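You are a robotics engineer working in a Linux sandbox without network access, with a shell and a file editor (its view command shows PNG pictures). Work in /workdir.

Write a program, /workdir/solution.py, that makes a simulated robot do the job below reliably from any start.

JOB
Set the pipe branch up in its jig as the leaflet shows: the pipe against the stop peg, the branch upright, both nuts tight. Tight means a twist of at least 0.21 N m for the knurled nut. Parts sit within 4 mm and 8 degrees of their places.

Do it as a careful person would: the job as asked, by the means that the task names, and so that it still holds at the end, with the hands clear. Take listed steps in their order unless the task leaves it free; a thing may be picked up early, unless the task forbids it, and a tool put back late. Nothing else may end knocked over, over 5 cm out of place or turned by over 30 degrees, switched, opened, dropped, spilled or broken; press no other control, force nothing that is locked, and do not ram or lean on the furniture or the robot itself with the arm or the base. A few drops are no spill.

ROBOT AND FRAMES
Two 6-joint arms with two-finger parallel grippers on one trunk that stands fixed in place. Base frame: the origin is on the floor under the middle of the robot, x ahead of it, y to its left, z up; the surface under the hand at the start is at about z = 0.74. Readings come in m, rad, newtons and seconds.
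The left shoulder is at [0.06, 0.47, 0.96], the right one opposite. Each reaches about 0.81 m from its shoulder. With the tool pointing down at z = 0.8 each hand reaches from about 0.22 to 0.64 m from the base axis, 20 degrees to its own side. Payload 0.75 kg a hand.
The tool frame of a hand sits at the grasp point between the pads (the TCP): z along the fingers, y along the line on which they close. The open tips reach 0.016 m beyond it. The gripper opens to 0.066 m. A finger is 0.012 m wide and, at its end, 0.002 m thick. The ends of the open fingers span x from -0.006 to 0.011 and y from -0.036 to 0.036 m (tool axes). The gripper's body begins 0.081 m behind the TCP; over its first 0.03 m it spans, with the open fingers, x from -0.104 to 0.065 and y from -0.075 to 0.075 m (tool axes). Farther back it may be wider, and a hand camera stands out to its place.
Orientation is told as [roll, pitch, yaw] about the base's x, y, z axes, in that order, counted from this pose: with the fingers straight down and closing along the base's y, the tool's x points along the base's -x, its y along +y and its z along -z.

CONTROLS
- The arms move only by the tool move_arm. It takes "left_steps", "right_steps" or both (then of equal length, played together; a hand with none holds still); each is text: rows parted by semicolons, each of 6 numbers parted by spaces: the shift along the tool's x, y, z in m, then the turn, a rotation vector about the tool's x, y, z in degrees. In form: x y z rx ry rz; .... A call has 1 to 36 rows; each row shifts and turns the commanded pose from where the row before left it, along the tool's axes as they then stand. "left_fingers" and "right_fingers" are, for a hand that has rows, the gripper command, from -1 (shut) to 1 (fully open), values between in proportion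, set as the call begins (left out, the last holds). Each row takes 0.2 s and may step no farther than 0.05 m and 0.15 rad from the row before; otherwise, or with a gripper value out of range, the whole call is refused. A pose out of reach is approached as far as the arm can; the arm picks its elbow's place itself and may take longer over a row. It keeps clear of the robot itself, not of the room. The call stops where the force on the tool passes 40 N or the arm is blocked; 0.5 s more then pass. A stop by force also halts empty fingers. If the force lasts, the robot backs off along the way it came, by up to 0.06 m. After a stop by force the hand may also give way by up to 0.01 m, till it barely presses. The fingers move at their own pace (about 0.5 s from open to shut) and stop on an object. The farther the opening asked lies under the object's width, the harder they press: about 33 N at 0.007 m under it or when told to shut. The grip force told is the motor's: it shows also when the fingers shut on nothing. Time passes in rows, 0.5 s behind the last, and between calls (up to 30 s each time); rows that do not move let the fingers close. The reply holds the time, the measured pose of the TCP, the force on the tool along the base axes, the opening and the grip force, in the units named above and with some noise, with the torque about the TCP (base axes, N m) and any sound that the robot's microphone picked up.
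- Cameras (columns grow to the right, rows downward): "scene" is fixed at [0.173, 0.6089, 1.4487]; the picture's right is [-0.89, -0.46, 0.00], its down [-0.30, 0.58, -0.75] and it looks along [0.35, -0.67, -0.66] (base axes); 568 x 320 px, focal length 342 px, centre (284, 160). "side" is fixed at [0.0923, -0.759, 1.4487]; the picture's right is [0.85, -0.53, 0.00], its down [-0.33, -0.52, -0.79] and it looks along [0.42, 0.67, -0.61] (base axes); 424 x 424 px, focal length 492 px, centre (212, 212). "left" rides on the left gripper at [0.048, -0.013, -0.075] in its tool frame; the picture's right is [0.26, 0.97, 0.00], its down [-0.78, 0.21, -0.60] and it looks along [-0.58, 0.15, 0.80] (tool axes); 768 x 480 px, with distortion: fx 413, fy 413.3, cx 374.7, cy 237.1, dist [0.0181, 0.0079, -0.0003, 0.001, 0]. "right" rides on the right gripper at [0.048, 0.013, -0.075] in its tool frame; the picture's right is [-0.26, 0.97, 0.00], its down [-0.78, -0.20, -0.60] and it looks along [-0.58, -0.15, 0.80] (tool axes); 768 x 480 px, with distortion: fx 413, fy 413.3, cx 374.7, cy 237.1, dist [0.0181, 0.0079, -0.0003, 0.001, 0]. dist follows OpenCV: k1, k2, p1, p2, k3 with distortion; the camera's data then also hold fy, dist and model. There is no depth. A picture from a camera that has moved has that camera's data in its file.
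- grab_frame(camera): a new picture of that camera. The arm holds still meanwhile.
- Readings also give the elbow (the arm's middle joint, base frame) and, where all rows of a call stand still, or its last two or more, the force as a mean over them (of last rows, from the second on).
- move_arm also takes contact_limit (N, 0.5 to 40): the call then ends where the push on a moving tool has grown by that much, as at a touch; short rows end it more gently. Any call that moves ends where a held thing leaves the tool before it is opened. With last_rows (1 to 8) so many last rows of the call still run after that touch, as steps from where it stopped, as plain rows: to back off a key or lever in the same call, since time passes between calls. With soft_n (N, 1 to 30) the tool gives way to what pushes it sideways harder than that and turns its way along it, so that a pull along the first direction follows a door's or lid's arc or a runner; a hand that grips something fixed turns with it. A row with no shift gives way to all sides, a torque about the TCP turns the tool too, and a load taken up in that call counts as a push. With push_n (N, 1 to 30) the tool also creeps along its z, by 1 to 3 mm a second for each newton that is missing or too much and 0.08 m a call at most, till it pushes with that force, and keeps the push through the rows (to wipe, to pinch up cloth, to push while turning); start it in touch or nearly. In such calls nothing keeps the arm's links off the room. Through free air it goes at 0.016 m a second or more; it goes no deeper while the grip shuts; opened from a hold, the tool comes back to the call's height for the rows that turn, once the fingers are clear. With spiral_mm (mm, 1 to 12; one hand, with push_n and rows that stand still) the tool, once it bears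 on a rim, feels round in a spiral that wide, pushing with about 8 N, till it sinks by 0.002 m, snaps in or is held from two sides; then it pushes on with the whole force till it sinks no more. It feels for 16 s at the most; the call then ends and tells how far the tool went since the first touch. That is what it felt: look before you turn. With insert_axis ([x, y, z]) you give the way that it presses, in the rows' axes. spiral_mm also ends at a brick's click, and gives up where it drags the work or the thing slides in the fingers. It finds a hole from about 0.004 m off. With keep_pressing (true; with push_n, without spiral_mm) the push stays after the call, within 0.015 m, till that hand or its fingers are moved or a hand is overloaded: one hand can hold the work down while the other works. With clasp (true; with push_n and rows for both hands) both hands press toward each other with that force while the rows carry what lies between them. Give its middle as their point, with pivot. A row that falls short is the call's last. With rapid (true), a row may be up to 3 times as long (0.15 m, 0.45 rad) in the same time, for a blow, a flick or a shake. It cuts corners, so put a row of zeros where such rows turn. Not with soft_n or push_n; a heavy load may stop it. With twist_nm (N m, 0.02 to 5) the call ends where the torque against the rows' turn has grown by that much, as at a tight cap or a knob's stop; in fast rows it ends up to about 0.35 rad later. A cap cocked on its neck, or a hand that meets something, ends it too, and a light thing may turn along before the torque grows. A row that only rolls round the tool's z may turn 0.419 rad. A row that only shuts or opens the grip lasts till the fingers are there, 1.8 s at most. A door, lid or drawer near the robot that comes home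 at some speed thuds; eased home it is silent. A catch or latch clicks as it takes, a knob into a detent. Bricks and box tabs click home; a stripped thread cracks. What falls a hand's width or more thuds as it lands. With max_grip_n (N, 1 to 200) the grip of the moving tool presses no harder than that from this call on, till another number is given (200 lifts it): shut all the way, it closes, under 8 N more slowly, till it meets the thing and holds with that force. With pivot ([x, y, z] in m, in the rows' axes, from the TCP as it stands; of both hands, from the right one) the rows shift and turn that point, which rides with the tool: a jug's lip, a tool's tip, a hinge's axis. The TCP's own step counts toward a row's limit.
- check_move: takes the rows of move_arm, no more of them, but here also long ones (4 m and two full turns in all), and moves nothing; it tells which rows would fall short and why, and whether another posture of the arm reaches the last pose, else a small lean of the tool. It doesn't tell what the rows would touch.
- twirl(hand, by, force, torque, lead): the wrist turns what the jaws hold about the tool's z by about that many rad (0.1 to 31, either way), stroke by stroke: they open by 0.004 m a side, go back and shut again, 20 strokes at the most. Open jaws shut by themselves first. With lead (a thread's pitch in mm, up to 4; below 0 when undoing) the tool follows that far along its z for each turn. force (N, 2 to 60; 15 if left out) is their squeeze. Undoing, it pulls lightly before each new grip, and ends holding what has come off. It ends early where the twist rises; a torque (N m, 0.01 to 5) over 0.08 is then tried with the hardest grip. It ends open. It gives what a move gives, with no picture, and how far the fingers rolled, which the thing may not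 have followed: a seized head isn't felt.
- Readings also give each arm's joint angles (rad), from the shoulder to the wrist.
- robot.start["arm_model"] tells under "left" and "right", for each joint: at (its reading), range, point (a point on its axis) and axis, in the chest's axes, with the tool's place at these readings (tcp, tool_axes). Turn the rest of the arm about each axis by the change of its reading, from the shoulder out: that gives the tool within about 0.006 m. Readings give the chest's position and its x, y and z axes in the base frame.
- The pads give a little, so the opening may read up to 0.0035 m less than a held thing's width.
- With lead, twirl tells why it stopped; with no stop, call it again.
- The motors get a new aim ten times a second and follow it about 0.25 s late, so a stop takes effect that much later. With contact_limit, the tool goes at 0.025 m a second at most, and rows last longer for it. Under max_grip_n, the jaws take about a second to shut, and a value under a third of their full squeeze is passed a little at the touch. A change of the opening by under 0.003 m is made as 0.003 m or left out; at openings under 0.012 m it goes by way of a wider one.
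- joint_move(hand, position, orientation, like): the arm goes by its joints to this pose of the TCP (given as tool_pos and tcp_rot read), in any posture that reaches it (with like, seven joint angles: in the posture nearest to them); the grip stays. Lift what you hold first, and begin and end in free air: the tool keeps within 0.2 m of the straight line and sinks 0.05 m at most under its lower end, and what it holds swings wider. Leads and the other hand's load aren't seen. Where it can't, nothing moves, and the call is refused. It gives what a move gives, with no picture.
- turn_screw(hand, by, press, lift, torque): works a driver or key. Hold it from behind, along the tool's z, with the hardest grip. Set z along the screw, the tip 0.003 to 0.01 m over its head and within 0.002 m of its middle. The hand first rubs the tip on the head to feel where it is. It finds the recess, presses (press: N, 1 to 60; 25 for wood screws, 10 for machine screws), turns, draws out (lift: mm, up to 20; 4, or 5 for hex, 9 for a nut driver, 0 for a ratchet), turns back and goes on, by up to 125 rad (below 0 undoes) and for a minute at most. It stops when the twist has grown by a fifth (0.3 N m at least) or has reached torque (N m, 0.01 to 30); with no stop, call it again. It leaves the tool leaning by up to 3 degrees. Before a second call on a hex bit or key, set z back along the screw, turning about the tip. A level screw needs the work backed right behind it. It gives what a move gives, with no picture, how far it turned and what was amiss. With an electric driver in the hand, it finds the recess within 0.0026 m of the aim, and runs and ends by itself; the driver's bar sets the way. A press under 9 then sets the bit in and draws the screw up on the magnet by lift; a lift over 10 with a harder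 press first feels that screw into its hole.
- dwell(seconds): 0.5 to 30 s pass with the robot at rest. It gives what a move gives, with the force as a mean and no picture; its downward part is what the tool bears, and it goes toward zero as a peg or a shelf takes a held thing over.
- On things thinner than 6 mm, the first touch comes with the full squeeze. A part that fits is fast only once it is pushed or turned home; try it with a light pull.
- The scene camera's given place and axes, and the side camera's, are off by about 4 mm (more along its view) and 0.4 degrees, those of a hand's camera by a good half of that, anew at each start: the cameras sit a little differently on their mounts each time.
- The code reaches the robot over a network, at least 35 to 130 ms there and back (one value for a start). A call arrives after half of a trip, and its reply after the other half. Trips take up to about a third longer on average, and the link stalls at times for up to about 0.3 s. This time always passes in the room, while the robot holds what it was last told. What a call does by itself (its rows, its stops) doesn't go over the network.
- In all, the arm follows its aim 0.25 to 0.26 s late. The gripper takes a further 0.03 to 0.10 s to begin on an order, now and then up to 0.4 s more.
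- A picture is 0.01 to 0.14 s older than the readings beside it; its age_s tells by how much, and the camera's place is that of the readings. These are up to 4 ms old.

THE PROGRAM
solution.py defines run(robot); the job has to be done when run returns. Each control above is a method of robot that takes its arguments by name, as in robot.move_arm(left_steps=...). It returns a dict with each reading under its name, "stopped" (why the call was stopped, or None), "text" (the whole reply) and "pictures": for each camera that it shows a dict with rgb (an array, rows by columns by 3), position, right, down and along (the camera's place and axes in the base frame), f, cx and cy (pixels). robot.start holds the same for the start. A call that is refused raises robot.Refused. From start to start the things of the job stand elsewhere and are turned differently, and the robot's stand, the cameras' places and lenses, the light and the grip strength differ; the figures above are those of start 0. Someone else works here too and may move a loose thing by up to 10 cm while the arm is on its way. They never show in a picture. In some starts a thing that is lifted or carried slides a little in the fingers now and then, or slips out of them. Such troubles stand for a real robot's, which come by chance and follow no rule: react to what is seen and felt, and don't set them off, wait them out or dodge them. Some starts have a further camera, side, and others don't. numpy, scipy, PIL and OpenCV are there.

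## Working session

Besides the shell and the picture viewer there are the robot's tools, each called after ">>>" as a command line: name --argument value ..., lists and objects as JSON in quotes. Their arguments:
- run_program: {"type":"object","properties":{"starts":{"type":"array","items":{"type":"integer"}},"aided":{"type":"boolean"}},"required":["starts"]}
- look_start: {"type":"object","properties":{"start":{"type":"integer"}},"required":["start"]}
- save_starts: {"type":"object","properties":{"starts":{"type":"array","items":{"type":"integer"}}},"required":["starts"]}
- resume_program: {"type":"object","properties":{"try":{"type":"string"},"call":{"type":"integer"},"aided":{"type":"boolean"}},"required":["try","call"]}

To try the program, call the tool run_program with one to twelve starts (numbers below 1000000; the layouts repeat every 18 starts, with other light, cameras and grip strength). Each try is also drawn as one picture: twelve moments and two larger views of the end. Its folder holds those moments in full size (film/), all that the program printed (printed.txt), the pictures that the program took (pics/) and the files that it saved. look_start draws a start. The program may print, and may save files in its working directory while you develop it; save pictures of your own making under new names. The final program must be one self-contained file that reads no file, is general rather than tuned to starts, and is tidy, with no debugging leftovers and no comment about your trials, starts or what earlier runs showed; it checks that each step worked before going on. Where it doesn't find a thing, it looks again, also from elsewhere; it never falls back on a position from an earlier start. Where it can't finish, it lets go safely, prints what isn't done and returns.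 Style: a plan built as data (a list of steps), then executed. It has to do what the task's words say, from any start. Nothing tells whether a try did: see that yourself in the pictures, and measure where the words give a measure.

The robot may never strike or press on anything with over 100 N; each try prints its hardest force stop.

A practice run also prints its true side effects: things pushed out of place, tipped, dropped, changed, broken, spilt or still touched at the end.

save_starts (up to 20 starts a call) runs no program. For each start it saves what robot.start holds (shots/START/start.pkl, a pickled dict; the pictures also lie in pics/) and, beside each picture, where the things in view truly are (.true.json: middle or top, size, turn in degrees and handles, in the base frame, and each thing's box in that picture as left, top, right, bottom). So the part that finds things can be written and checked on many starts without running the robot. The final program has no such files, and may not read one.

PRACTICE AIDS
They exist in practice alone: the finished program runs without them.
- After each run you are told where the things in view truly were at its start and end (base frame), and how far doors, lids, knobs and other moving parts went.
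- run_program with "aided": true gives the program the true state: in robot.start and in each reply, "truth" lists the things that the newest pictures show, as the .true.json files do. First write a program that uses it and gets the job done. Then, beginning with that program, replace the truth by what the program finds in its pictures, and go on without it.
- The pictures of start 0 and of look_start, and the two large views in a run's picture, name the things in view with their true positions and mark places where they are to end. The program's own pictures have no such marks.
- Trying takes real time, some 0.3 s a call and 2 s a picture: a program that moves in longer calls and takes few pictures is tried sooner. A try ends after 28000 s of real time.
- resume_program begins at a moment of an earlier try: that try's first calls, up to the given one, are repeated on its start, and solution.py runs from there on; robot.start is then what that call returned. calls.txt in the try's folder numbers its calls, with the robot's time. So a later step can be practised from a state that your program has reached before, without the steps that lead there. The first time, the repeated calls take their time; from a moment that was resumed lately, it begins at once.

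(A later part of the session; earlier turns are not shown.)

```bash
cd /workdir && wc -l src/* dev/* && cat src/00_head* src/10_shapes* src/18_hand* src/20_things*
```

```text
    96 src/00_head.py
   181 src/10_shapes.py
    47 src/18_hand.py
   141 src/20_things.py
    64 src/25_belief.py
   198 src/30_vision.py
   244 src/40_arm.py
    86 src/45_view.py
   174 src/50_search.py
    95 src/60_plan.py
   237 src/70_bench.py
   241 src/80_work.py
    25 src/90_run.py
  1100 dev/built.py
   132 dev/dbg.py
    19 dev/e1.py
    30 dev/e2.py
    43 dev/e3.py
    33 dev/e4.py
    23 dev/e5.py
    23 dev/fitfinger.py
    10 dev/fitfinger2.py
    23 dev/geo.py
  3733 dev/jigfits.pkl
    60 dev/kfit.py
    47 dev/kin.py
     3 dev/l.sh
    23 dev/lib.py
    27 dev/mask.py
     8 dev/mk.py
    20 dev/mont.py
    30 dev/ov.py
   100 dev/pm.py
    16 dev/refit.py
     3 dev/s.sh
    48 dev/shapefit.py
    22 dev/sv.py
    54 dev/t1.py
    35 dev/t2.py
    22 dev/t3.py
     9 dev/t4.py
  7525 total
"""Set the pipe branch up in its jig.

Lengths are in metres (drawings in millimetres), angles in radians, poses are
4 x 4 matrices in the base frame unless a name says otherwise.
"""
from dataclasses import dataclass, field
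from functools import cached_property
from itertools import product

import cv2
import numpy as np
from scipy.optimize import minimize
from scipy.spatial import ConvexHull
from scipy.spatial.transform import Rotation

MM = 0.001
DEG = np.pi / 180
UP = np.array([0.0, 0.0, 1.0])


# ---------------------------------------------------------------- poses

def pose(rot=None, pos=(0, 0, 0)):
    out = np.eye(4)
    if rot is not None:
        out[:3, :3] = rot
    out[:3, 3] = pos
    return out


def shift(x=0.0, y=0.0, z=0.0):
    return pose(pos=(x, y, z))


def turn(vector):
    return pose(cv2.Rodrigues(np.asarray(vector, float))[0])


def rot_x(angle):
    return turn((angle, 0, 0))


def rot_y(angle):
    return turn((0, angle, 0))


def rot_z(angle):
    return turn((0, 0, angle))


def inverse(a):
    return pose(a[:3, :3].T, -a[:3, :3].T @ a[:3, 3])


def carry(a, points):
    return np.asarray(points, float) @ a[:3, :3].T + a[:3, 3]


def nudge(step):
    """The pose of a small step: three shifts, then a rotation vector."""
    return shift(*step[:3]) @ turn(step[3:])


def step_of(a):
    return np.r_[a[:3, 3], Rotation.from_matrix(a[:3, :3]).as_rotvec()]


def adjoint(a):
    """Takes a small step in the frame a to the same motion in a's parent frame."""
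    out = np.zeros((6, 6))
    out[:3, :3] = out[3:, 3:] = a[:3, :3]
    out[:3, 3:] = np.cross(a[:3, 3], a[:3, :3].T).T
    return out


def some(points, count):
    """At most so many of the points, always the same ones."""
    return np.random.default_rng(0).permutation(points)[:count]


def unit(v):
    return v / np.maximum(np.linalg.norm(v, axis=-1, keepdims=True), 1e-12)


def wrap(angle, period=2 * np.pi):
    return (angle + period / 2) % period - period / 2


def lean(a):
    """How far the z axis of a pose leans from the vertical."""
    return np.arccos(np.clip(a[2, 2], -1, 1))


def heading(a):
    return np.arctan2(a[1, 0] - a[0, 1], a[0, 0] + a[1, 1])


# ---------------------------------------------------------------- solids

def polygon_distance(corners, points):
    """Signed distance of plane points from a polygon, below zero inside."""
    a, side = corners, np.roll(corners, -1, 0) - corners
    dx, dy = points[:, :1] - a[:, 0], points[:, 1:] - a[:, 1]
    t = np.clip((dx * side[:, 0] + dy * side[:, 1]) / (side ** 2).sum(1), 0, 1)
    gap = np.hypot(dx - t * side[:, 0], dy - t * side[:, 1]).min(1)
    crossed = ((dy >= 0) != (dy >= side[:, 1])) & ((dx * side[:, 1] < dy * side[:, 0]) == (side[:, 1] > 0))
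    return np.where(crossed.sum(1) % 2 == 1, -gap, gap)


def line_points(a, b):
    count = int(np.linalg.norm(b - a) / MM + 0.63) + 1
    return a + np.outer((np.arange(count) + 0.5) / count, b - a), np.tile(unit(b - a), (count, 1))


def loop_points(place, radius):
    """Points and tangents of the closed curve place(angle)."""
    count = int(2 * np.pi * radius / (0.7 * MM)) + 6
    angle = np.arange(count) * 2 * np.pi / count
    return place(angle), unit(place(angle + 0.01) - place(angle - 0.01))


def ring_points(radius, z):
    return loop_points(lambda a: np.c_[radius * np.cos(a), radius * np.sin(a), z + 0 * a], radius)


class Lathe:
    """A profile of (radius, height) corners, listed anticlockwise, turned about z."""

    def __init__(self, profile, at=np.eye(4), rings=None):
        self.profile, self.at = np.array(profile, float) * MM, at
        self.rings = range(len(profile)) if rings is None else rings
        radius, z = self.profile[:, 0].max(), self.profile[:, 1]
        self.box = np.array([[-radius, -radius, z.min()], [radius, radius, z.max()]])
        self.section = self.profile.copy()
        self.section[self.profile[:, 0] == 0, 0] = -radius

    def distance(self, p):
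        return polygon_distance(self.section, np.c_[np.hypot(p[:, 0], p[:, 1]), p[:, 2]])

    def creases(self):
        return [ring_points(*self.profile[k]) for k in self.rings if self.profile[k, 0] > 0]

    def outlines(self, eye):
        out = []
        for (r0, z0), (r1, z1) in zip(self.profile, np.roll(self.profile, -1, 0)):
            if z1 - z0 < 1.9 * MM or r0 == 0:
                continue
            cosine = (r0 + (r1 - r0) * (eye[2] - z0) / (z1 - z0)) / max(np.hypot(eye[0], eye[1]), 1e-9)
            if abs(cosine) < 0.95:
                for angle in np.arctan2(eye[1], eye[0]) + np.arccos(cosine) * np.array([-1, 1]):
                    way = np.array([np.cos(angle), np.sin(angle), 0])
                    out.append(line_points(r0 * way + z0 * UP, r1 * way + z1 * UP))
        return out


class Prism:
    """A polygon in x and z, drawn out along y to both sides."""

    def __init__(self, corners, thickness, at=np.eye(4)):
        self.corners, self.half, self.at = np.array(corners, float) * MM, thickness * MM / 2, at
        self.box = np.insert([self.corners.min(0), self.corners.max(0)], 1, [-self.half, self.half], axis=1)

    def distance(self, p):
        flat, deep = polygon_distance(self.corners, p[:, ::2]), np.abs(p[:, 1]) - self.half
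        return np.minimum(np.maximum(flat, deep), 0) + np.hypot(np.maximum(flat, 0), np.maximum(deep, 0))

    def creases(self):
        near, far = (np.insert(self.corners, 1, y, axis=1) for y in (-self.half, self.half))
        pairs = ((near, np.roll(near, -1, 0)), (far, np.roll(far, -1, 0)), (near, far))
        return [line_points(a, b) for starts, ends in pairs for a, b in zip(starts, ends)]

    def outlines(self, eye):
        return []


class Hull:
    """The convex hull of some corners; only the listed pairs of them count as edges."""

    def __init__(self, corners, edges=(), at=np.eye(4)):
        self.corners, self.edges, self.at = np.array(corners, float) * MM, edges, at
        self.faces = np.unique(ConvexHull(self.corners).equations.round(7), axis=0)
        self.box = np.array([self.corners.min(0), self.corners.max(0)])

    def distance(self, p):
        return (p @ self.faces[:, :3].T + self.faces[:, 3]).max(1)

    def creases(self):
        return [line_points(self.corners[a], self.corners[b]) for a, b in self.edges]

    def outlines(self, eye):
        return []


def at_mm(x=0.0, y=0.0, z=0.0):
    return shift(x * MM, y * MM, z * MM)


def rod(radius, low, high, at=np.eye(4), rings=None):
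    return Lathe([(0, low), (radius, low), (radius, high), (0, high)], at, rings)


def brick(x0, x1, y0, y1, z0, z1):
    return Prism([(x0, z0), (x1, z0), (x1, z1), (x0, z1)], y1 - y0, at_mm(y=(y0 + y1) / 2))


class Shape:
    """Solids less their bores, with the edges by which a camera knows them."""

    def __init__(self, solids, bores=(), curves=()):
        self.solids, self.bores = solids, bores
        self.creases = list(curves) + [(carry(s.at, p), t @ s.at[:3, :3].T)
                                       for s in (*solids, *bores) for p, t in s.creases()]
        corners = np.vstack([carry(s.at, list(product(*s.box.T))) for s in solids])
        self.box = np.array([corners.min(0), corners.max(0)])
        self.corners = np.array(list(product(*self.box.T)))
        self.middle = self.box.mean(0)
        self.radius = np.linalg.norm(self.box[1] - self.middle)

    def bored(self, p):
        """How deep points lie in a bore."""
        depth = np.full(len(p), -np.inf)
        for bore in self.bores:
            local = carry(inverse(bore.at), p)
            near = ((local > bore.box[0] - MM) & (local < bore.box[1] + MM)).all(1)
            if near.any():
                inside = bore.box[1, 0] - np.hypot(local[near, 0], local[near, 1])
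                depth[near] = np.maximum(depth[near], inside)
        return depth

    def distance(self, p):
        whole = np.min([s.distance(carry(inverse(s.at), p)) for s in self.solids], axis=0)
        return np.maximum(whole, self.bored(p))

    def lattice(self, step, margin=0.0):
        """Points on a grid through the shape's box, and their distances from the shape."""
        low, high = self.box[0] - margin, self.box[1] + margin
        axes = [np.linspace(a, b, int((b - a) / step) + 2) for a, b in zip(low, high)]
        points = np.stack(np.meshgrid(*axes), -1).reshape(-1, 3)
        return points, self.distance(points)

    @cached_property
    def skin(self):
        points, distance = self.lattice(2 * MM)
        return points[(distance < 0.3 * MM) & (distance > -2 * MM)]

    @cached_property
    def halo(self):
        points, distance = self.lattice(4 * MM, 12 * MM)
        return points[(distance > 7 * MM) & (distance < 12 * MM)]

    def edges(self, eye):
        """Points, tangents and the number of the edge that each belongs to."""
        edges = self.creases + [(carry(s.at, p), t @ s.at[:3, :3].T) for s in self.solids
                                for p, t in s.outlines(carry(inverse(s.at), eye))]
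        number = np.concatenate([np.full(len(p), k) for k, (p, _) in enumerate(edges)])
        return np.vstack([p for p, _ in edges]), np.vstack([t for _, t in edges]), number

    def hides(self, points, eye):
        """Which points the shape hides from the eye."""
        hidden = np.zeros(len(points), bool)
        share = np.r_[0.01, 0.03, np.linspace(0.06, 0.97, 12)]
        for solid in self.solids:
            back = inverse(solid.at)
            start = carry(back, points)
            way = carry(back, eye) - start + 1e-12
            low, high = (solid.box[0] - start) / way, (solid.box[1] - start) / way
            enter = np.maximum(np.minimum(low, high).max(1), 0)
            leave = np.minimum(np.maximum(low, high).min(1), 1)
            rays = np.flatnonzero((leave > enter + 0.002) & ~hidden)
            if len(rays):
                t = enter[rays, None] + (leave - enter)[rays, None] * share
                probe = (start[rays, None] + t[..., None] * way[rays, None]).reshape(-1, 3)
                inside = solid.distance(probe) < -0.12 * MM
                if self.bores and inside.any():
                    inside[inside] = self.bored(carry(solid.at, probe[inside])) < -0.12 * MM
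                hidden[rays] = inside.reshape(t.shape).any(1)
        return hidden


# ---------------------------------------------------------------- the hand

WIDEST = 66 * MM
PINCH = at_mm(3.0, 0, 9.5)      # the middle of what the pads grip, in the tool frame


def finger_tips(opening):
    """The ends of both fingers, with the edges that the hand's camera sees sharply."""
    corners = [(9.2, 0, 15.8), (-0.8, 0, 15.8), (9.2, 1.7, 15.8), (-0.8, 1.7, 15.8),
               (17, 4.4, -25), (17, 20.7, -25), (-15.2, 4, -25), (-15.2, 20.7, -25)]
    return Shape([Hull([(x, side * (y + opening / MM / 2 - 0.1), z) for x, y, z in corners],
                       [(0, 1), (0, 4), (2, 5), (1, 6)]) for side in (1, -1)])


def finger_hulls(opening):
    """Convex solids that together enclose both fingers."""
    wedge = [(x, y, 15.8) for x in (9.2, -0.8) for y in (0, 1.7)] + list(product((19.9, -20.5), (5.7, 27.7), [-40]))
    knuckle = [(18.3 + 10.3 * np.cos(a), y, -49.6 + 10.3 * np.sin(a))
               for a in np.arange(12) * np.pi / 6 for y in (5.8, 26)]
    root = list(product((-26, 21), (6, 26), (-40, -80)))
    return [Hull([(x, side * (y + opening / MM / 2), z) for x, y, z in corners])
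            for side in (1, -1) for corners in (wedge, knuckle, root)]


def box_points(xs, ys, zs, step):
    points, distance = Shape([brick(*xs, *ys, *zs)]).lattice(step * MM)
    return points[distance > -0.1 * MM]


def finger_points(opening):
    """Points on the ends of both fingers."""
    points = []
    for back in (0, 4, 8, 14, 20, 28, 36, 46, 56, 66, 78):
        share = min(back / 56, 1)
        for x, y, side in product(np.linspace(-4 - 17 * share, 9.5 + 17 * share, 3 + back // 14),
                                  (5 * share, 2 + 26 * share), (1, -1)):
            points.append((x, side * (y + opening / MM / 2), 16 - back))
    return np.array(points) * MM


# The gripper's rail, camera, bracket and wrist.
HAND_POINTS = np.vstack([box_points((-31, 28), (-75, 75), (-105, -77), 19),
                         box_points((28, 66), (-36, 36), (-105, -70), 18),
                         box_points((-104, -50), (-22, 22), (-135, -88), 23),
                         box_points((-35, 35), (-35, 35), (-200, -130), 35)])


# ---------------------------------------------------------------- the jig and its parts
# The world frame lies on the table under the middle of the clamped pipe, with the pipe along y.

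PLATE_TOP = 16
DOWEL_X, DOWEL_Y = 36, 98
STUD_X, STUD_Y, STUD_TOP = 36.15, 60, PLATE_TOP + 91.1
HEEL_X, HEEL_TOP = 68.1, PLATE_TOP + 62.4
PEG_Y = -128.55
PIPE_RADIUS = 21.2
PIPE_AXIS = PLATE_TOP + 41.9


def jig_shape():
    def on_plate(x, y):
        return at_mm(x, y, PLATE_TOP)

    solids = [brick(-58, 85.8, -154.9, 154.9, 0, PLATE_TOP)]
    dowel = [(0, 0), (3.8, 0), (3.8, 11.7), (2.65, 15.1), (0, 15.1)]
    stud = [(0, 0), (3.8, 0), (3.8, 89.5), (3.1, 91.1), (0, 91.1)]
    heel = [(0, 0), (7.85, 0), (7.85, 62.3), (3, 62.3), (3, 73.7), (1.5, 76), (0, 76)]
    for end in (-1, 1):
        solids += [Lathe(stud, on_plate(STUD_X, end * STUD_Y), rings=[1, 3]),
                   Lathe(heel, on_plate(HEEL_X, end * STUD_Y), rings=[1, 2, 5])]
        for side in (-1, 1):
            solids += [Lathe(dowel, on_plate(side * DOWEL_X, end * DOWEL_Y), rings=[1, 3]),
                       rod(5.2, 0, 1.3, on_plate(13.9 + side * 59.9, end * 142.9), rings=[2])]
    return Shape(solids, [rod(5.9, 0, PLATE_TOP, at_mm(y=PEG_Y), rings=[2])])


def vee_shape():
    half = [(46, 0), (46, 9.7), (26, 9.7), (26, 34), (22, 34)]
    outline = half + [(0, 11.9)] + [(-x, z) for x, z in half[::-1]]
    return Shape([Prism(outline, 24)], [rod(4.3, 0, 9.7, at_mm(x)) for x in (-DOWEL_X, DOWEL_X)])


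def strap_shape():
    return Shape([brick(-45.5, 45.5, -11, 11, 0, 9.8)],
                 [rod(4.55, 0, 9.8, at_mm(2.5)), rod(3.5, 0, 9.8, at_mm(34.5))])


def cut_curve(radius, pipe_axis):
    """Where an upright cylinder meets the top of the pipe, which lies along x at that height."""
    r, big = radius * MM, PIPE_RADIUS * MM
    return loop_points(lambda a: np.c_[r * np.cos(a), r * np.sin(a),
                                       pipe_axis * MM + np.sqrt(big ** 2 - (r * np.sin(a)) ** 2)], r)


def pipe_shape():
    along_x = rot_y(np.pi / 2)
    mouths = [ring_points(19 * MM, end * 120 * MM) for end in (-1, 1)]
    curves = [(carry(along_x, p), carry(along_x, t)) for p, t in mouths] + [cut_curve(10, 0)]
    return Shape([rod(PIPE_RADIUS, -120, 120, along_x)], curves=curves)


SADDLE_AXIS = -12.4


def saddle_shape():
    profile = [(7.9, 0), (17, 0), (17, 29.6), (12.2, 29.6), (10.9, 28.3), (10.9, 16.5), (7.9, 16.5)]
    mouth = rod(PIPE_RADIUS - 0.2, -20, 20, at_mm(z=SADDLE_AXIS) @ rot_y(np.pi / 2), rings=[])
    return Shape([Lathe(profile, rings=[2, 4, 6])], [mouth], [cut_curve(17, SADDLE_AXIS)])


def flange_shape():
    profile = [(10.9, 0), (16, 0), (16, 8), (29, 8), (29, 18), (7.8, 18), (7.8, 12), (10.9, 12)]
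    return Shape([Lathe(profile)], [rod(2.75, 8, 18, rot_z(a * DEG) @ at_mm(22.4)) for a in (45, 135, 225, 315)])


def peg_shape():
    profile = [(0, 0), (4.2, 0), (5.6, 1.6), (5.6, 14), (8, 14), (8, 61.1), (7.1, 62), (0, 62)]
    return Shape([Lathe(profile, rings=[1, 2, 4, 6])])


def branch_shape():
    profile = [(7.8, 0), (9.4, 0), (10.5, 1.3), (10.5, 58.7), (9.4, 60), (7.8, 60)]
    return Shape([Lathe(profile, rings=[0, 2, 3, 5])])


def nut_shape():
    return Shape([Lathe([(4.3, 0), (8, 0), (8, 5.4), (15, 5.4), (15, 16), (4.3, 16)])])


JIG = jig_shape()


def turns(count):
    return np.array([rot_z(2 * np.pi * k / count) for k in range(count)])


class Kind:
    """A kind of part.

    twins: the turns that leave it as it was; lookalikes: those that change only its details.
    rests: the ways in which it can lie, the usual one first.
    pinches: (frame whose y is the closing line, width in mm, cost), one for each set of twins.
    """

    def __init__(self, name, shape, tint, twins, rests, pinches, lookalikes=turns(1)):
        self.name, self.shape, self.tint = name, shape, tint
        self.twins, self.lookalikes, self.round = twins, lookalikes, len(twins) > 12
        self.rests = [shift(z=-carry(r, shape.skin)[:, 2].min()) @ r for r in rests]
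        ways = [rot_y(angle) @ inverse(PINCH) for angle in np.arange(0, 360, 7.5) * DEG]
        grips = [(frame @ way, width * MM, cost) for frame, width, cost in pinches for way in ways
                 if shape.radius < 0.07 or shape.distance(carry(frame @ way, HAND_POINTS)).min() > 12 * MM]
        self.grips, self.widths, self.costs = (np.array(column) for column in zip(*grips))

    def misfit(self, a, b):
        """The distance and the angle between two poses, twins counting as the same."""
        distance = np.linalg.norm(carry(a, self.shape.middle) - carry(b, self.shape.middle))
        between = inverse(a) @ b @ self.twins
        cosine = between[:, 2, 2] if self.round else (np.trace(between, axis1=1, axis2=2) - 2) / 2
        return distance, np.arccos(np.clip(cosine.max(), -1, 1))


def across(places, width, headings=(0,), about=rot_z):
    """Pinches at these places, each (x, z, cost), closing at these headings in degrees."""
    return [(at_mm(x, 0, z) @ about(angle * DEG), width, cost) for x, z, cost in places for angle in headings]


UPRIGHT, ON_SIDE, ON_HEAD = np.eye(4), rot_x(np.pi / 2), rot_x(np.pi)
ROLLS = np.array([rot_x(angle * DEG) for angle in range(0, 360, 20)])

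VEE = Kind("vee block", vee_shape(), "orange", turns(2), [UPRIGHT, ON_SIDE, ON_HEAD],
           across([(0, 24, 0)], 52, [90]) + across([(17, 15, 0.3), (-17, 15, 0.3), (0, 10, 0.6)], 24))
PEG = Kind("stop peg", peg_shape(), "red", turns(24), [UPRIGHT, ON_SIDE, ON_HEAD],
           across([(0, 42, 0), (0, 53, 0.3)], 16))
PIPE = Kind("pipe", pipe_shape(), "grey", turns(2), [UPRIGHT],
            across([(0, 0, 0), (12, 0, 1), (-12, 0, 1)], 42, range(0, 180, 10), rot_x), ROLLS)
SADDLE = Kind("saddle", saddle_shape(), "dark", turns(2), [UPRIGHT, ON_SIDE, ON_HEAD],
              across([(0, 19, 0), (0, 23, 0.5)], 34, range(0, 180, 15)), turns(18)[:9])
STRAP = Kind("strap", strap_shape(), "dark", turns(1), [UPRIGHT, ON_SIDE],
             across([(x, z, abs(x) / 60 + (z - 8) / 3) for x in (-22, -8, 8) for z in (8, 9.5, 11)], 22, (0, 180)),
             turns(2))
NUT = Kind("nut", nut_shape(), "brass", turns(24), [UPRIGHT, ON_HEAD, ON_SIDE],
           across([(0, 11, 0), (0, 13, 0.4)], 30))
BRANCH = Kind("branch pipe", branch_shape(), "dark", turns(24), [UPRIGHT, ON_SIDE],
              across([(0, 40, 0), (0, 51, 0.3)], 21))
FLANGE = Kind("flange", flange_shape(), "light", turns(4), [UPRIGHT, ON_HEAD],
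              across([(0, 13, 0), (0, 15, 0.4)], 58, range(0, 90, 15)), turns(24)[:6])
```

```bash
cd /workdir && cat src/25_belief* src/30_vision*
```

```text
# ---------------------------------------------------------------- what is believed

def doubt(millimetres, degrees, about=np.eye(4)):
    """The covariance of a small step, told by its spreads in the frame about."""
    sizes = np.r_[np.broadcast_to(millimetres, 3) * MM, np.broadcast_to(degrees, 3) * DEG]
    return adjoint(about) @ np.diag(sizes ** 2) @ adjoint(about).T


@dataclass(eq=False)
class Guess:
    """A pose, or six joint offsets, with its place in the belief."""
    value: np.ndarray
    index: slice


class Belief:
    """A Kalman filter over the small errors of all guesses.

    A measured step depends on them through links: pairs of a guess and a 6 x 6 matrix.
    """

    def __init__(self):
        self.guesses = []
        self.cov = np.zeros((0, 0))

    def add(self, value, spread):
        guess = Guess(value, slice(len(self.cov), len(self.cov) + 6))
        self.guesses.append(guess)
        self.cov = np.pad(self.cov, (0, 6))
        self.fade(guess, 0, spread)
        return guess

    def fade(self, guess, kept, spread):
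        """Keeps only a share of what is known of a guess's error, and adds new doubt."""
        self.cov[guess.index] *= kept
        self.cov[:, guess.index] *= kept
        self.cov[guess.index, guess.index] += spread

    def reset(self, guess, value, spread):
        guess.value = value
        self.fade(guess, 0, spread)

    def slope(self, links):
        out = np.zeros((6, len(self.cov)))
        for guess, matrix in links:
            out[:, guess.index] += matrix
        return out

    def spread(self, links):
        slope = self.slope(links)
        return slope @ self.cov @ slope.T

    def learn(self, links, info, pull):
        slope = self.slope(links)
        shared = self.cov @ slope.T
        gain = shared @ np.linalg.inv(np.eye(6) + info @ slope @ shared)
        change = gain @ pull
        self.cov = self.cov - gain @ info @ shared.T
        self.cov = (self.cov + self.cov.T) / 2
        for guess in self.guesses:
            step = change[guess.index]
            guess.value = guess.value + step if guess.value.ndim == 1 else guess.value @ nudge(step)

# ---------------------------------------------------------------- pictures

class Picture:
    """One camera picture, with its lens."""

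    def __init__(self, data):
        self.rgb = data["rgb"]
        self.size = np.array(self.rgb.shape[1::-1])
        self.focal = np.array([data["f"], data.get("fy", data["f"])])
        self.centre = np.array([data["cx"], data["cy"]])
        self.dist = np.array(data.get("dist", np.zeros(5)), float)
        axes = Rotation.from_matrix(np.array([data["right"], data["down"], data["along"]]).T)
        self.told = pose(axes.as_matrix(), data["position"])
        tone = cv2.GaussianBlur(100 * np.sqrt((self.rgb.astype(np.float32) + 12) / 255), (0, 0), 0.8)
        self.slopes = [cv2.Sobel(tone, cv2.CV_32F, *d, scale=1 / 8) for d in ((1, 0), (0, 1))]
        self.grain = float(np.median(np.linalg.norm(self.slopes[0][::4, ::4], axis=2))) + 0.05
        self.fingers = []
        self.open_view = np.ones(self.rgb.shape[:2], np.uint8)

    @cached_property
    def colours(self):
        """Log red and log blue against green, and log brightness."""
        log = np.log(cv2.GaussianBlur(self.rgb.astype(np.float32), (0, 0), 1.0) + 8)
        return np.dstack([log[..., 0] - log[..., 1], log[..., 2] - log[..., 1], log.mean(2)])

    def cover(self, hulls, seen_at):
        """Notes the hand's own fingers, convex solids whose frame lies at seen_at before the camera."""
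        for hull in hulls:
            self.fingers.append(hull.faces @ inverse(seen_at))
            p = carry(seen_at, hull.corners)
            pixels = p[:, :2] / np.maximum(p[:, 2:], 3 * MM) * self.focal + self.centre
            cv2.fillConvexPoly(self.open_view, cv2.convexHull(np.rint(pixels).astype(np.int32)), 0)
        self.open_view = cv2.erode(self.open_view, np.ones((7, 7), np.uint8))

    def sees(self, p):
        """Which points in the camera's frame are in the picture and not behind a finger."""
        seen = self.shows(self.project(p))
        for faces in self.fingers:
            rate = p @ faces[:, :3].T + 1e-12
            reach = (0.6 * MM - faces[:, 3]) / rate
            enter = np.where(rate < 0, reach, 0).max(1)
            leave = np.where(rate > 0, reach, 1).min(1)
            seen &= enter > np.minimum(leave, 1)
        return seen

    def project(self, p):
        """Pixels of points in the camera's frame; far outside where they can't be seen."""
        depth = np.maximum(p[..., 2], 1e-4)
        x, y = p[..., 0] / depth, p[..., 1] / depth
        k1, k2, p1, p2, k3 = self.dist
        r2 = np.minimum(x * x + y * y, 3)
        gain = 1 + r2 * (k1 + r2 * (k2 + r2 * k3))
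        u = x * gain + 2 * p1 * x * y + p2 * (r2 + 2 * x * x)
        v = y * gain + 2 * p2 * x * y + p1 * (r2 + 2 * y * y)
        return np.where(p[..., 2:] > 0.01, np.stack([u, v], -1) * self.focal + self.centre, -1e4)

    def shows(self, pixels, border=3):
        return ((pixels > border) & (pixels < self.size - 1 - border)).all(-1)

    def edge_strength(self, pixels, normals, offsets):
        """How clearly the picture has an edge across each normal, at these offsets along it."""
        across = along = 0
        tangents = normals[:, ::-1] * [1, -1]
        for aside in (-1.3, 0, 1.3):
            at = (pixels + aside * tangents)[:, None] + offsets[:, None] * normals[:, None]
            gx, gy = (cv2.remap(s, at.astype(np.float32), None, cv2.INTER_LINEAR) for s in self.slopes)
            across = across + gx * normals[:, None, :1] + gy * normals[:, None, 1:]
            along = along + gx * tangents[:, None, :1] + gy * tangents[:, None, 1:]
        across, along = (np.linalg.norm(g, axis=2) / (3 * self.grain) for g in (across, along))
        return across, across ** 2 / (across ** 2 + 5 * along ** 2 + 1e-6)


@dataclass
class Trace:
    """The visible edge points of a shape in a picture."""
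    points: np.ndarray
    pixels: np.ndarray
    normals: np.ndarray
    edge: np.ndarray
    slope: np.ndarray       # pixels along the normal for a small step of the shape in its own frame


def trace(picture, shape, seen_at, screens=(), spacing=4.0):
    """seen_at is the shape's pose in the camera's frame; screens are (shape, pose) that may hide it."""
    eye = inverse(seen_at)[:3, 3]
    points, tangents, edge = shape.edges(eye)
    pixels = picture.project(carry(seen_at, points))
    way = (picture.project(carry(seen_at, points + tangents * 1e-4)) - pixels) * 10
    length = np.linalg.norm(way, axis=1)
    keep = picture.shows(pixels) & (length > 0.2)
    count = np.floor(np.cumsum(np.where(keep, length, 0)) / spacing)
    keep = np.flatnonzero(keep & (np.diff(count, prepend=-1) > 0))
    keep = keep[picture.sees(carry(seen_at, points[keep])) & (shape.bored(points[keep]) < 0.1 * MM)]
    for screen, at in ((shape, seen_at), *screens):
        keep = keep[~screen.hides(carry(inverse(at) @ seen_at, points[keep]), inverse(at)[:3, 3])]
    points, pixels, normals = points[keep], pixels[keep], unit(way[keep])[:, ::-1] * [1, -1]
    moved = picture.project(carry(seen_at, points[:, None] + 1e-5 * np.eye(3))) - pixels[:, None]
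    pull = (moved * normals[:, None]).sum(2) / 1e-5
    return Trace(points, pixels, normals, edge[keep], np.c_[pull, np.cross(points, pull)])


def edge_peaks(picture, traced, reach):
    """The likeliest edges along each normal: their offsets and how much each counts."""
    offsets = np.arange(-reach - 1, reach + 1.1, 0.5)
    strength, aligned = picture.edge_strength(traced.pixels, traced.normals, offsets)
    before, here, after = strength[:, :-4], strength[:, 2:-2], strength[:, 4:]
    peak = (here >= strength[:, 1:-3]) & (here > strength[:, 3:-1]) & (here > before) & (here > after)
    offset = offsets[2:-2] + 0.5 * (before - after) / np.minimum(before + after - 2 * here, -1e-6)
    clear = np.maximum(here - 1, 0)
    weight = peak * aligned[:, 2:-2] * clear / (clear + 3)
    best = np.argsort(-weight, axis=1)[:, :min(6, 2 + reach // 3)]
    return np.take_along_axis(np.where(peak, offset, 0), best, 1), np.take_along_axis(weight, best, 1)


@dataclass
class Fit:
    """Where a shape lies in the camera's frame, and how well the picture tells it."""
    at: np.ndarray
    step: np.ndarray        # the step from the guess, in the shape's frame
    info: np.ndarray        # information from the picture about that step, ...
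    pull: np.ndarray        # ... and info times the step that the picture alone would take
    support: float          # mean weight of the edges found under the shape's edge points
    count: int
    score: float

    @property
    def good(self):
        return self.count >= 20 and self.support > 0.3


CLUTTER = 0.12      # the weight of the edges that chance puts near a point
PAR = 0.8           # what a point has to score to speak for a fit


def converge(slope, offset, weight, share, starts, widths):
    """Draws trial steps (in standard deviations) onto the edges through ever narrower windows."""
    steps = starts
    for width in widths:
        miss = offset - (steps @ slope.T)[..., None]
        near = weight * np.exp(-0.5 * (miss / width) ** 2)
        total = near.sum(2)
        aim = (near * offset).sum(2) / (total + 1e-9)
        trust = share * total / (total + CLUTTER) / width ** 2
        info = (slope.T * trust[:, None]) @ slope + np.eye(slope.shape[1])
        steps = np.linalg.solve(info, ((trust * aim) @ slope)[..., None])[..., 0]
    score = (share * (np.log1p(total / CLUTTER) - PAR)).sum(1) - 0.5 * (steps ** 2).sum(1)
    best = score.argmax()
    return steps[best], trust[best], aim[best], total[best], score[best]


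def trial_steps(slope, offset, weight, share, start, reach):
    """The most promising of many steps along the directions that move the outline most."""
    _, sizes, ways = np.linalg.svd(slope / np.sqrt(len(slope)), full_matrices=False)
    ways = ways[:4][sizes[:4] > 0.8]
    if not len(ways):
        return start[None]
    draws = np.random.default_rng(0).normal(size=(min(40 * 5 ** len(ways), 3000), len(ways)))
    steps = start + 1.2 * draws @ ways
    few = np.arange(0, len(slope), 1 + len(slope) // 250)
    width = np.clip(sizes[0] / 5, 1.2, 3)
    grid = np.arange(-reach - 8, reach + 9)
    near = weight[few, None] * np.exp(-0.5 * ((grid[:, None] - offset[few, None]) / width) ** 2)
    table = (share[few, None] * len(slope) / len(few)) * np.log1p(near.max(2) / (2 * CLUTTER))
    column = np.clip(np.rint(steps @ slope[few].T) - grid[0], 0, len(grid) - 1).astype(int)
    score = table[np.arange(len(few)), column].sum(1) - 0.5 * (steps ** 2).sum(1)
    return np.vstack([start, steps[np.argsort(-score)[:11]]])


def fit(picture, shape, guess, spread, screens=(), start=np.zeros(6), rounds=3):
    """Fits a shape to the picture's edges.

    guess is its pose in the camera's frame and spread the covariance
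    of the step that may be needed from there; the search begins at the step start.
    """
    values, vectors = np.linalg.eigh(spread)
    root = (vectors * np.sqrt(np.maximum(values, 0)))[:, values > 1e-14]
    step = np.linalg.pinv(root) @ start
    for number in range(rounds):
        at = guess @ nudge(root @ step)
        traces = trace(picture, shape, at, screens)
        if len(traces.edge) < 8:
            return Fit(guess, np.zeros(6), np.zeros((6, 6)), np.zeros(6), 0.0, 0, 0.0)
        slope = traces.slope @ root
        blur = np.percentile(np.linalg.norm(slope, axis=1), 80)
        reach = int(np.clip(3 * blur + 3, 4, (45, 8, 4)[min(number, 2)]))
        offset, weight = edge_peaks(picture, traces, reach)
        share = 1 / (1 + 0.08 * np.bincount(traces.edge)[traces.edge])
        starts, widths = step[None], [1.0, 0.8, 0.7, 0.7]
        offset = offset + (slope @ step)[:, None]
        if number == 0:
            starts = trial_steps(slope, offset, weight, share, step, reach)
        if number < 2:
            widths = [w for w in (3.0, 2.4, 1.9, 1.5, 1.2) if w < blur + 0.5 and w < reach / 4] + widths
        step, trust, aim, found, score = converge(slope, offset, weight, share, starts, widths)
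    weighted = traces.slope.T * trust
    return Fit(guess @ nudge(root @ step), root @ step, weighted @ traces.slope, weighted @ aim,
               float(np.minimum(found, 1).mean()), len(found), float(score))
```

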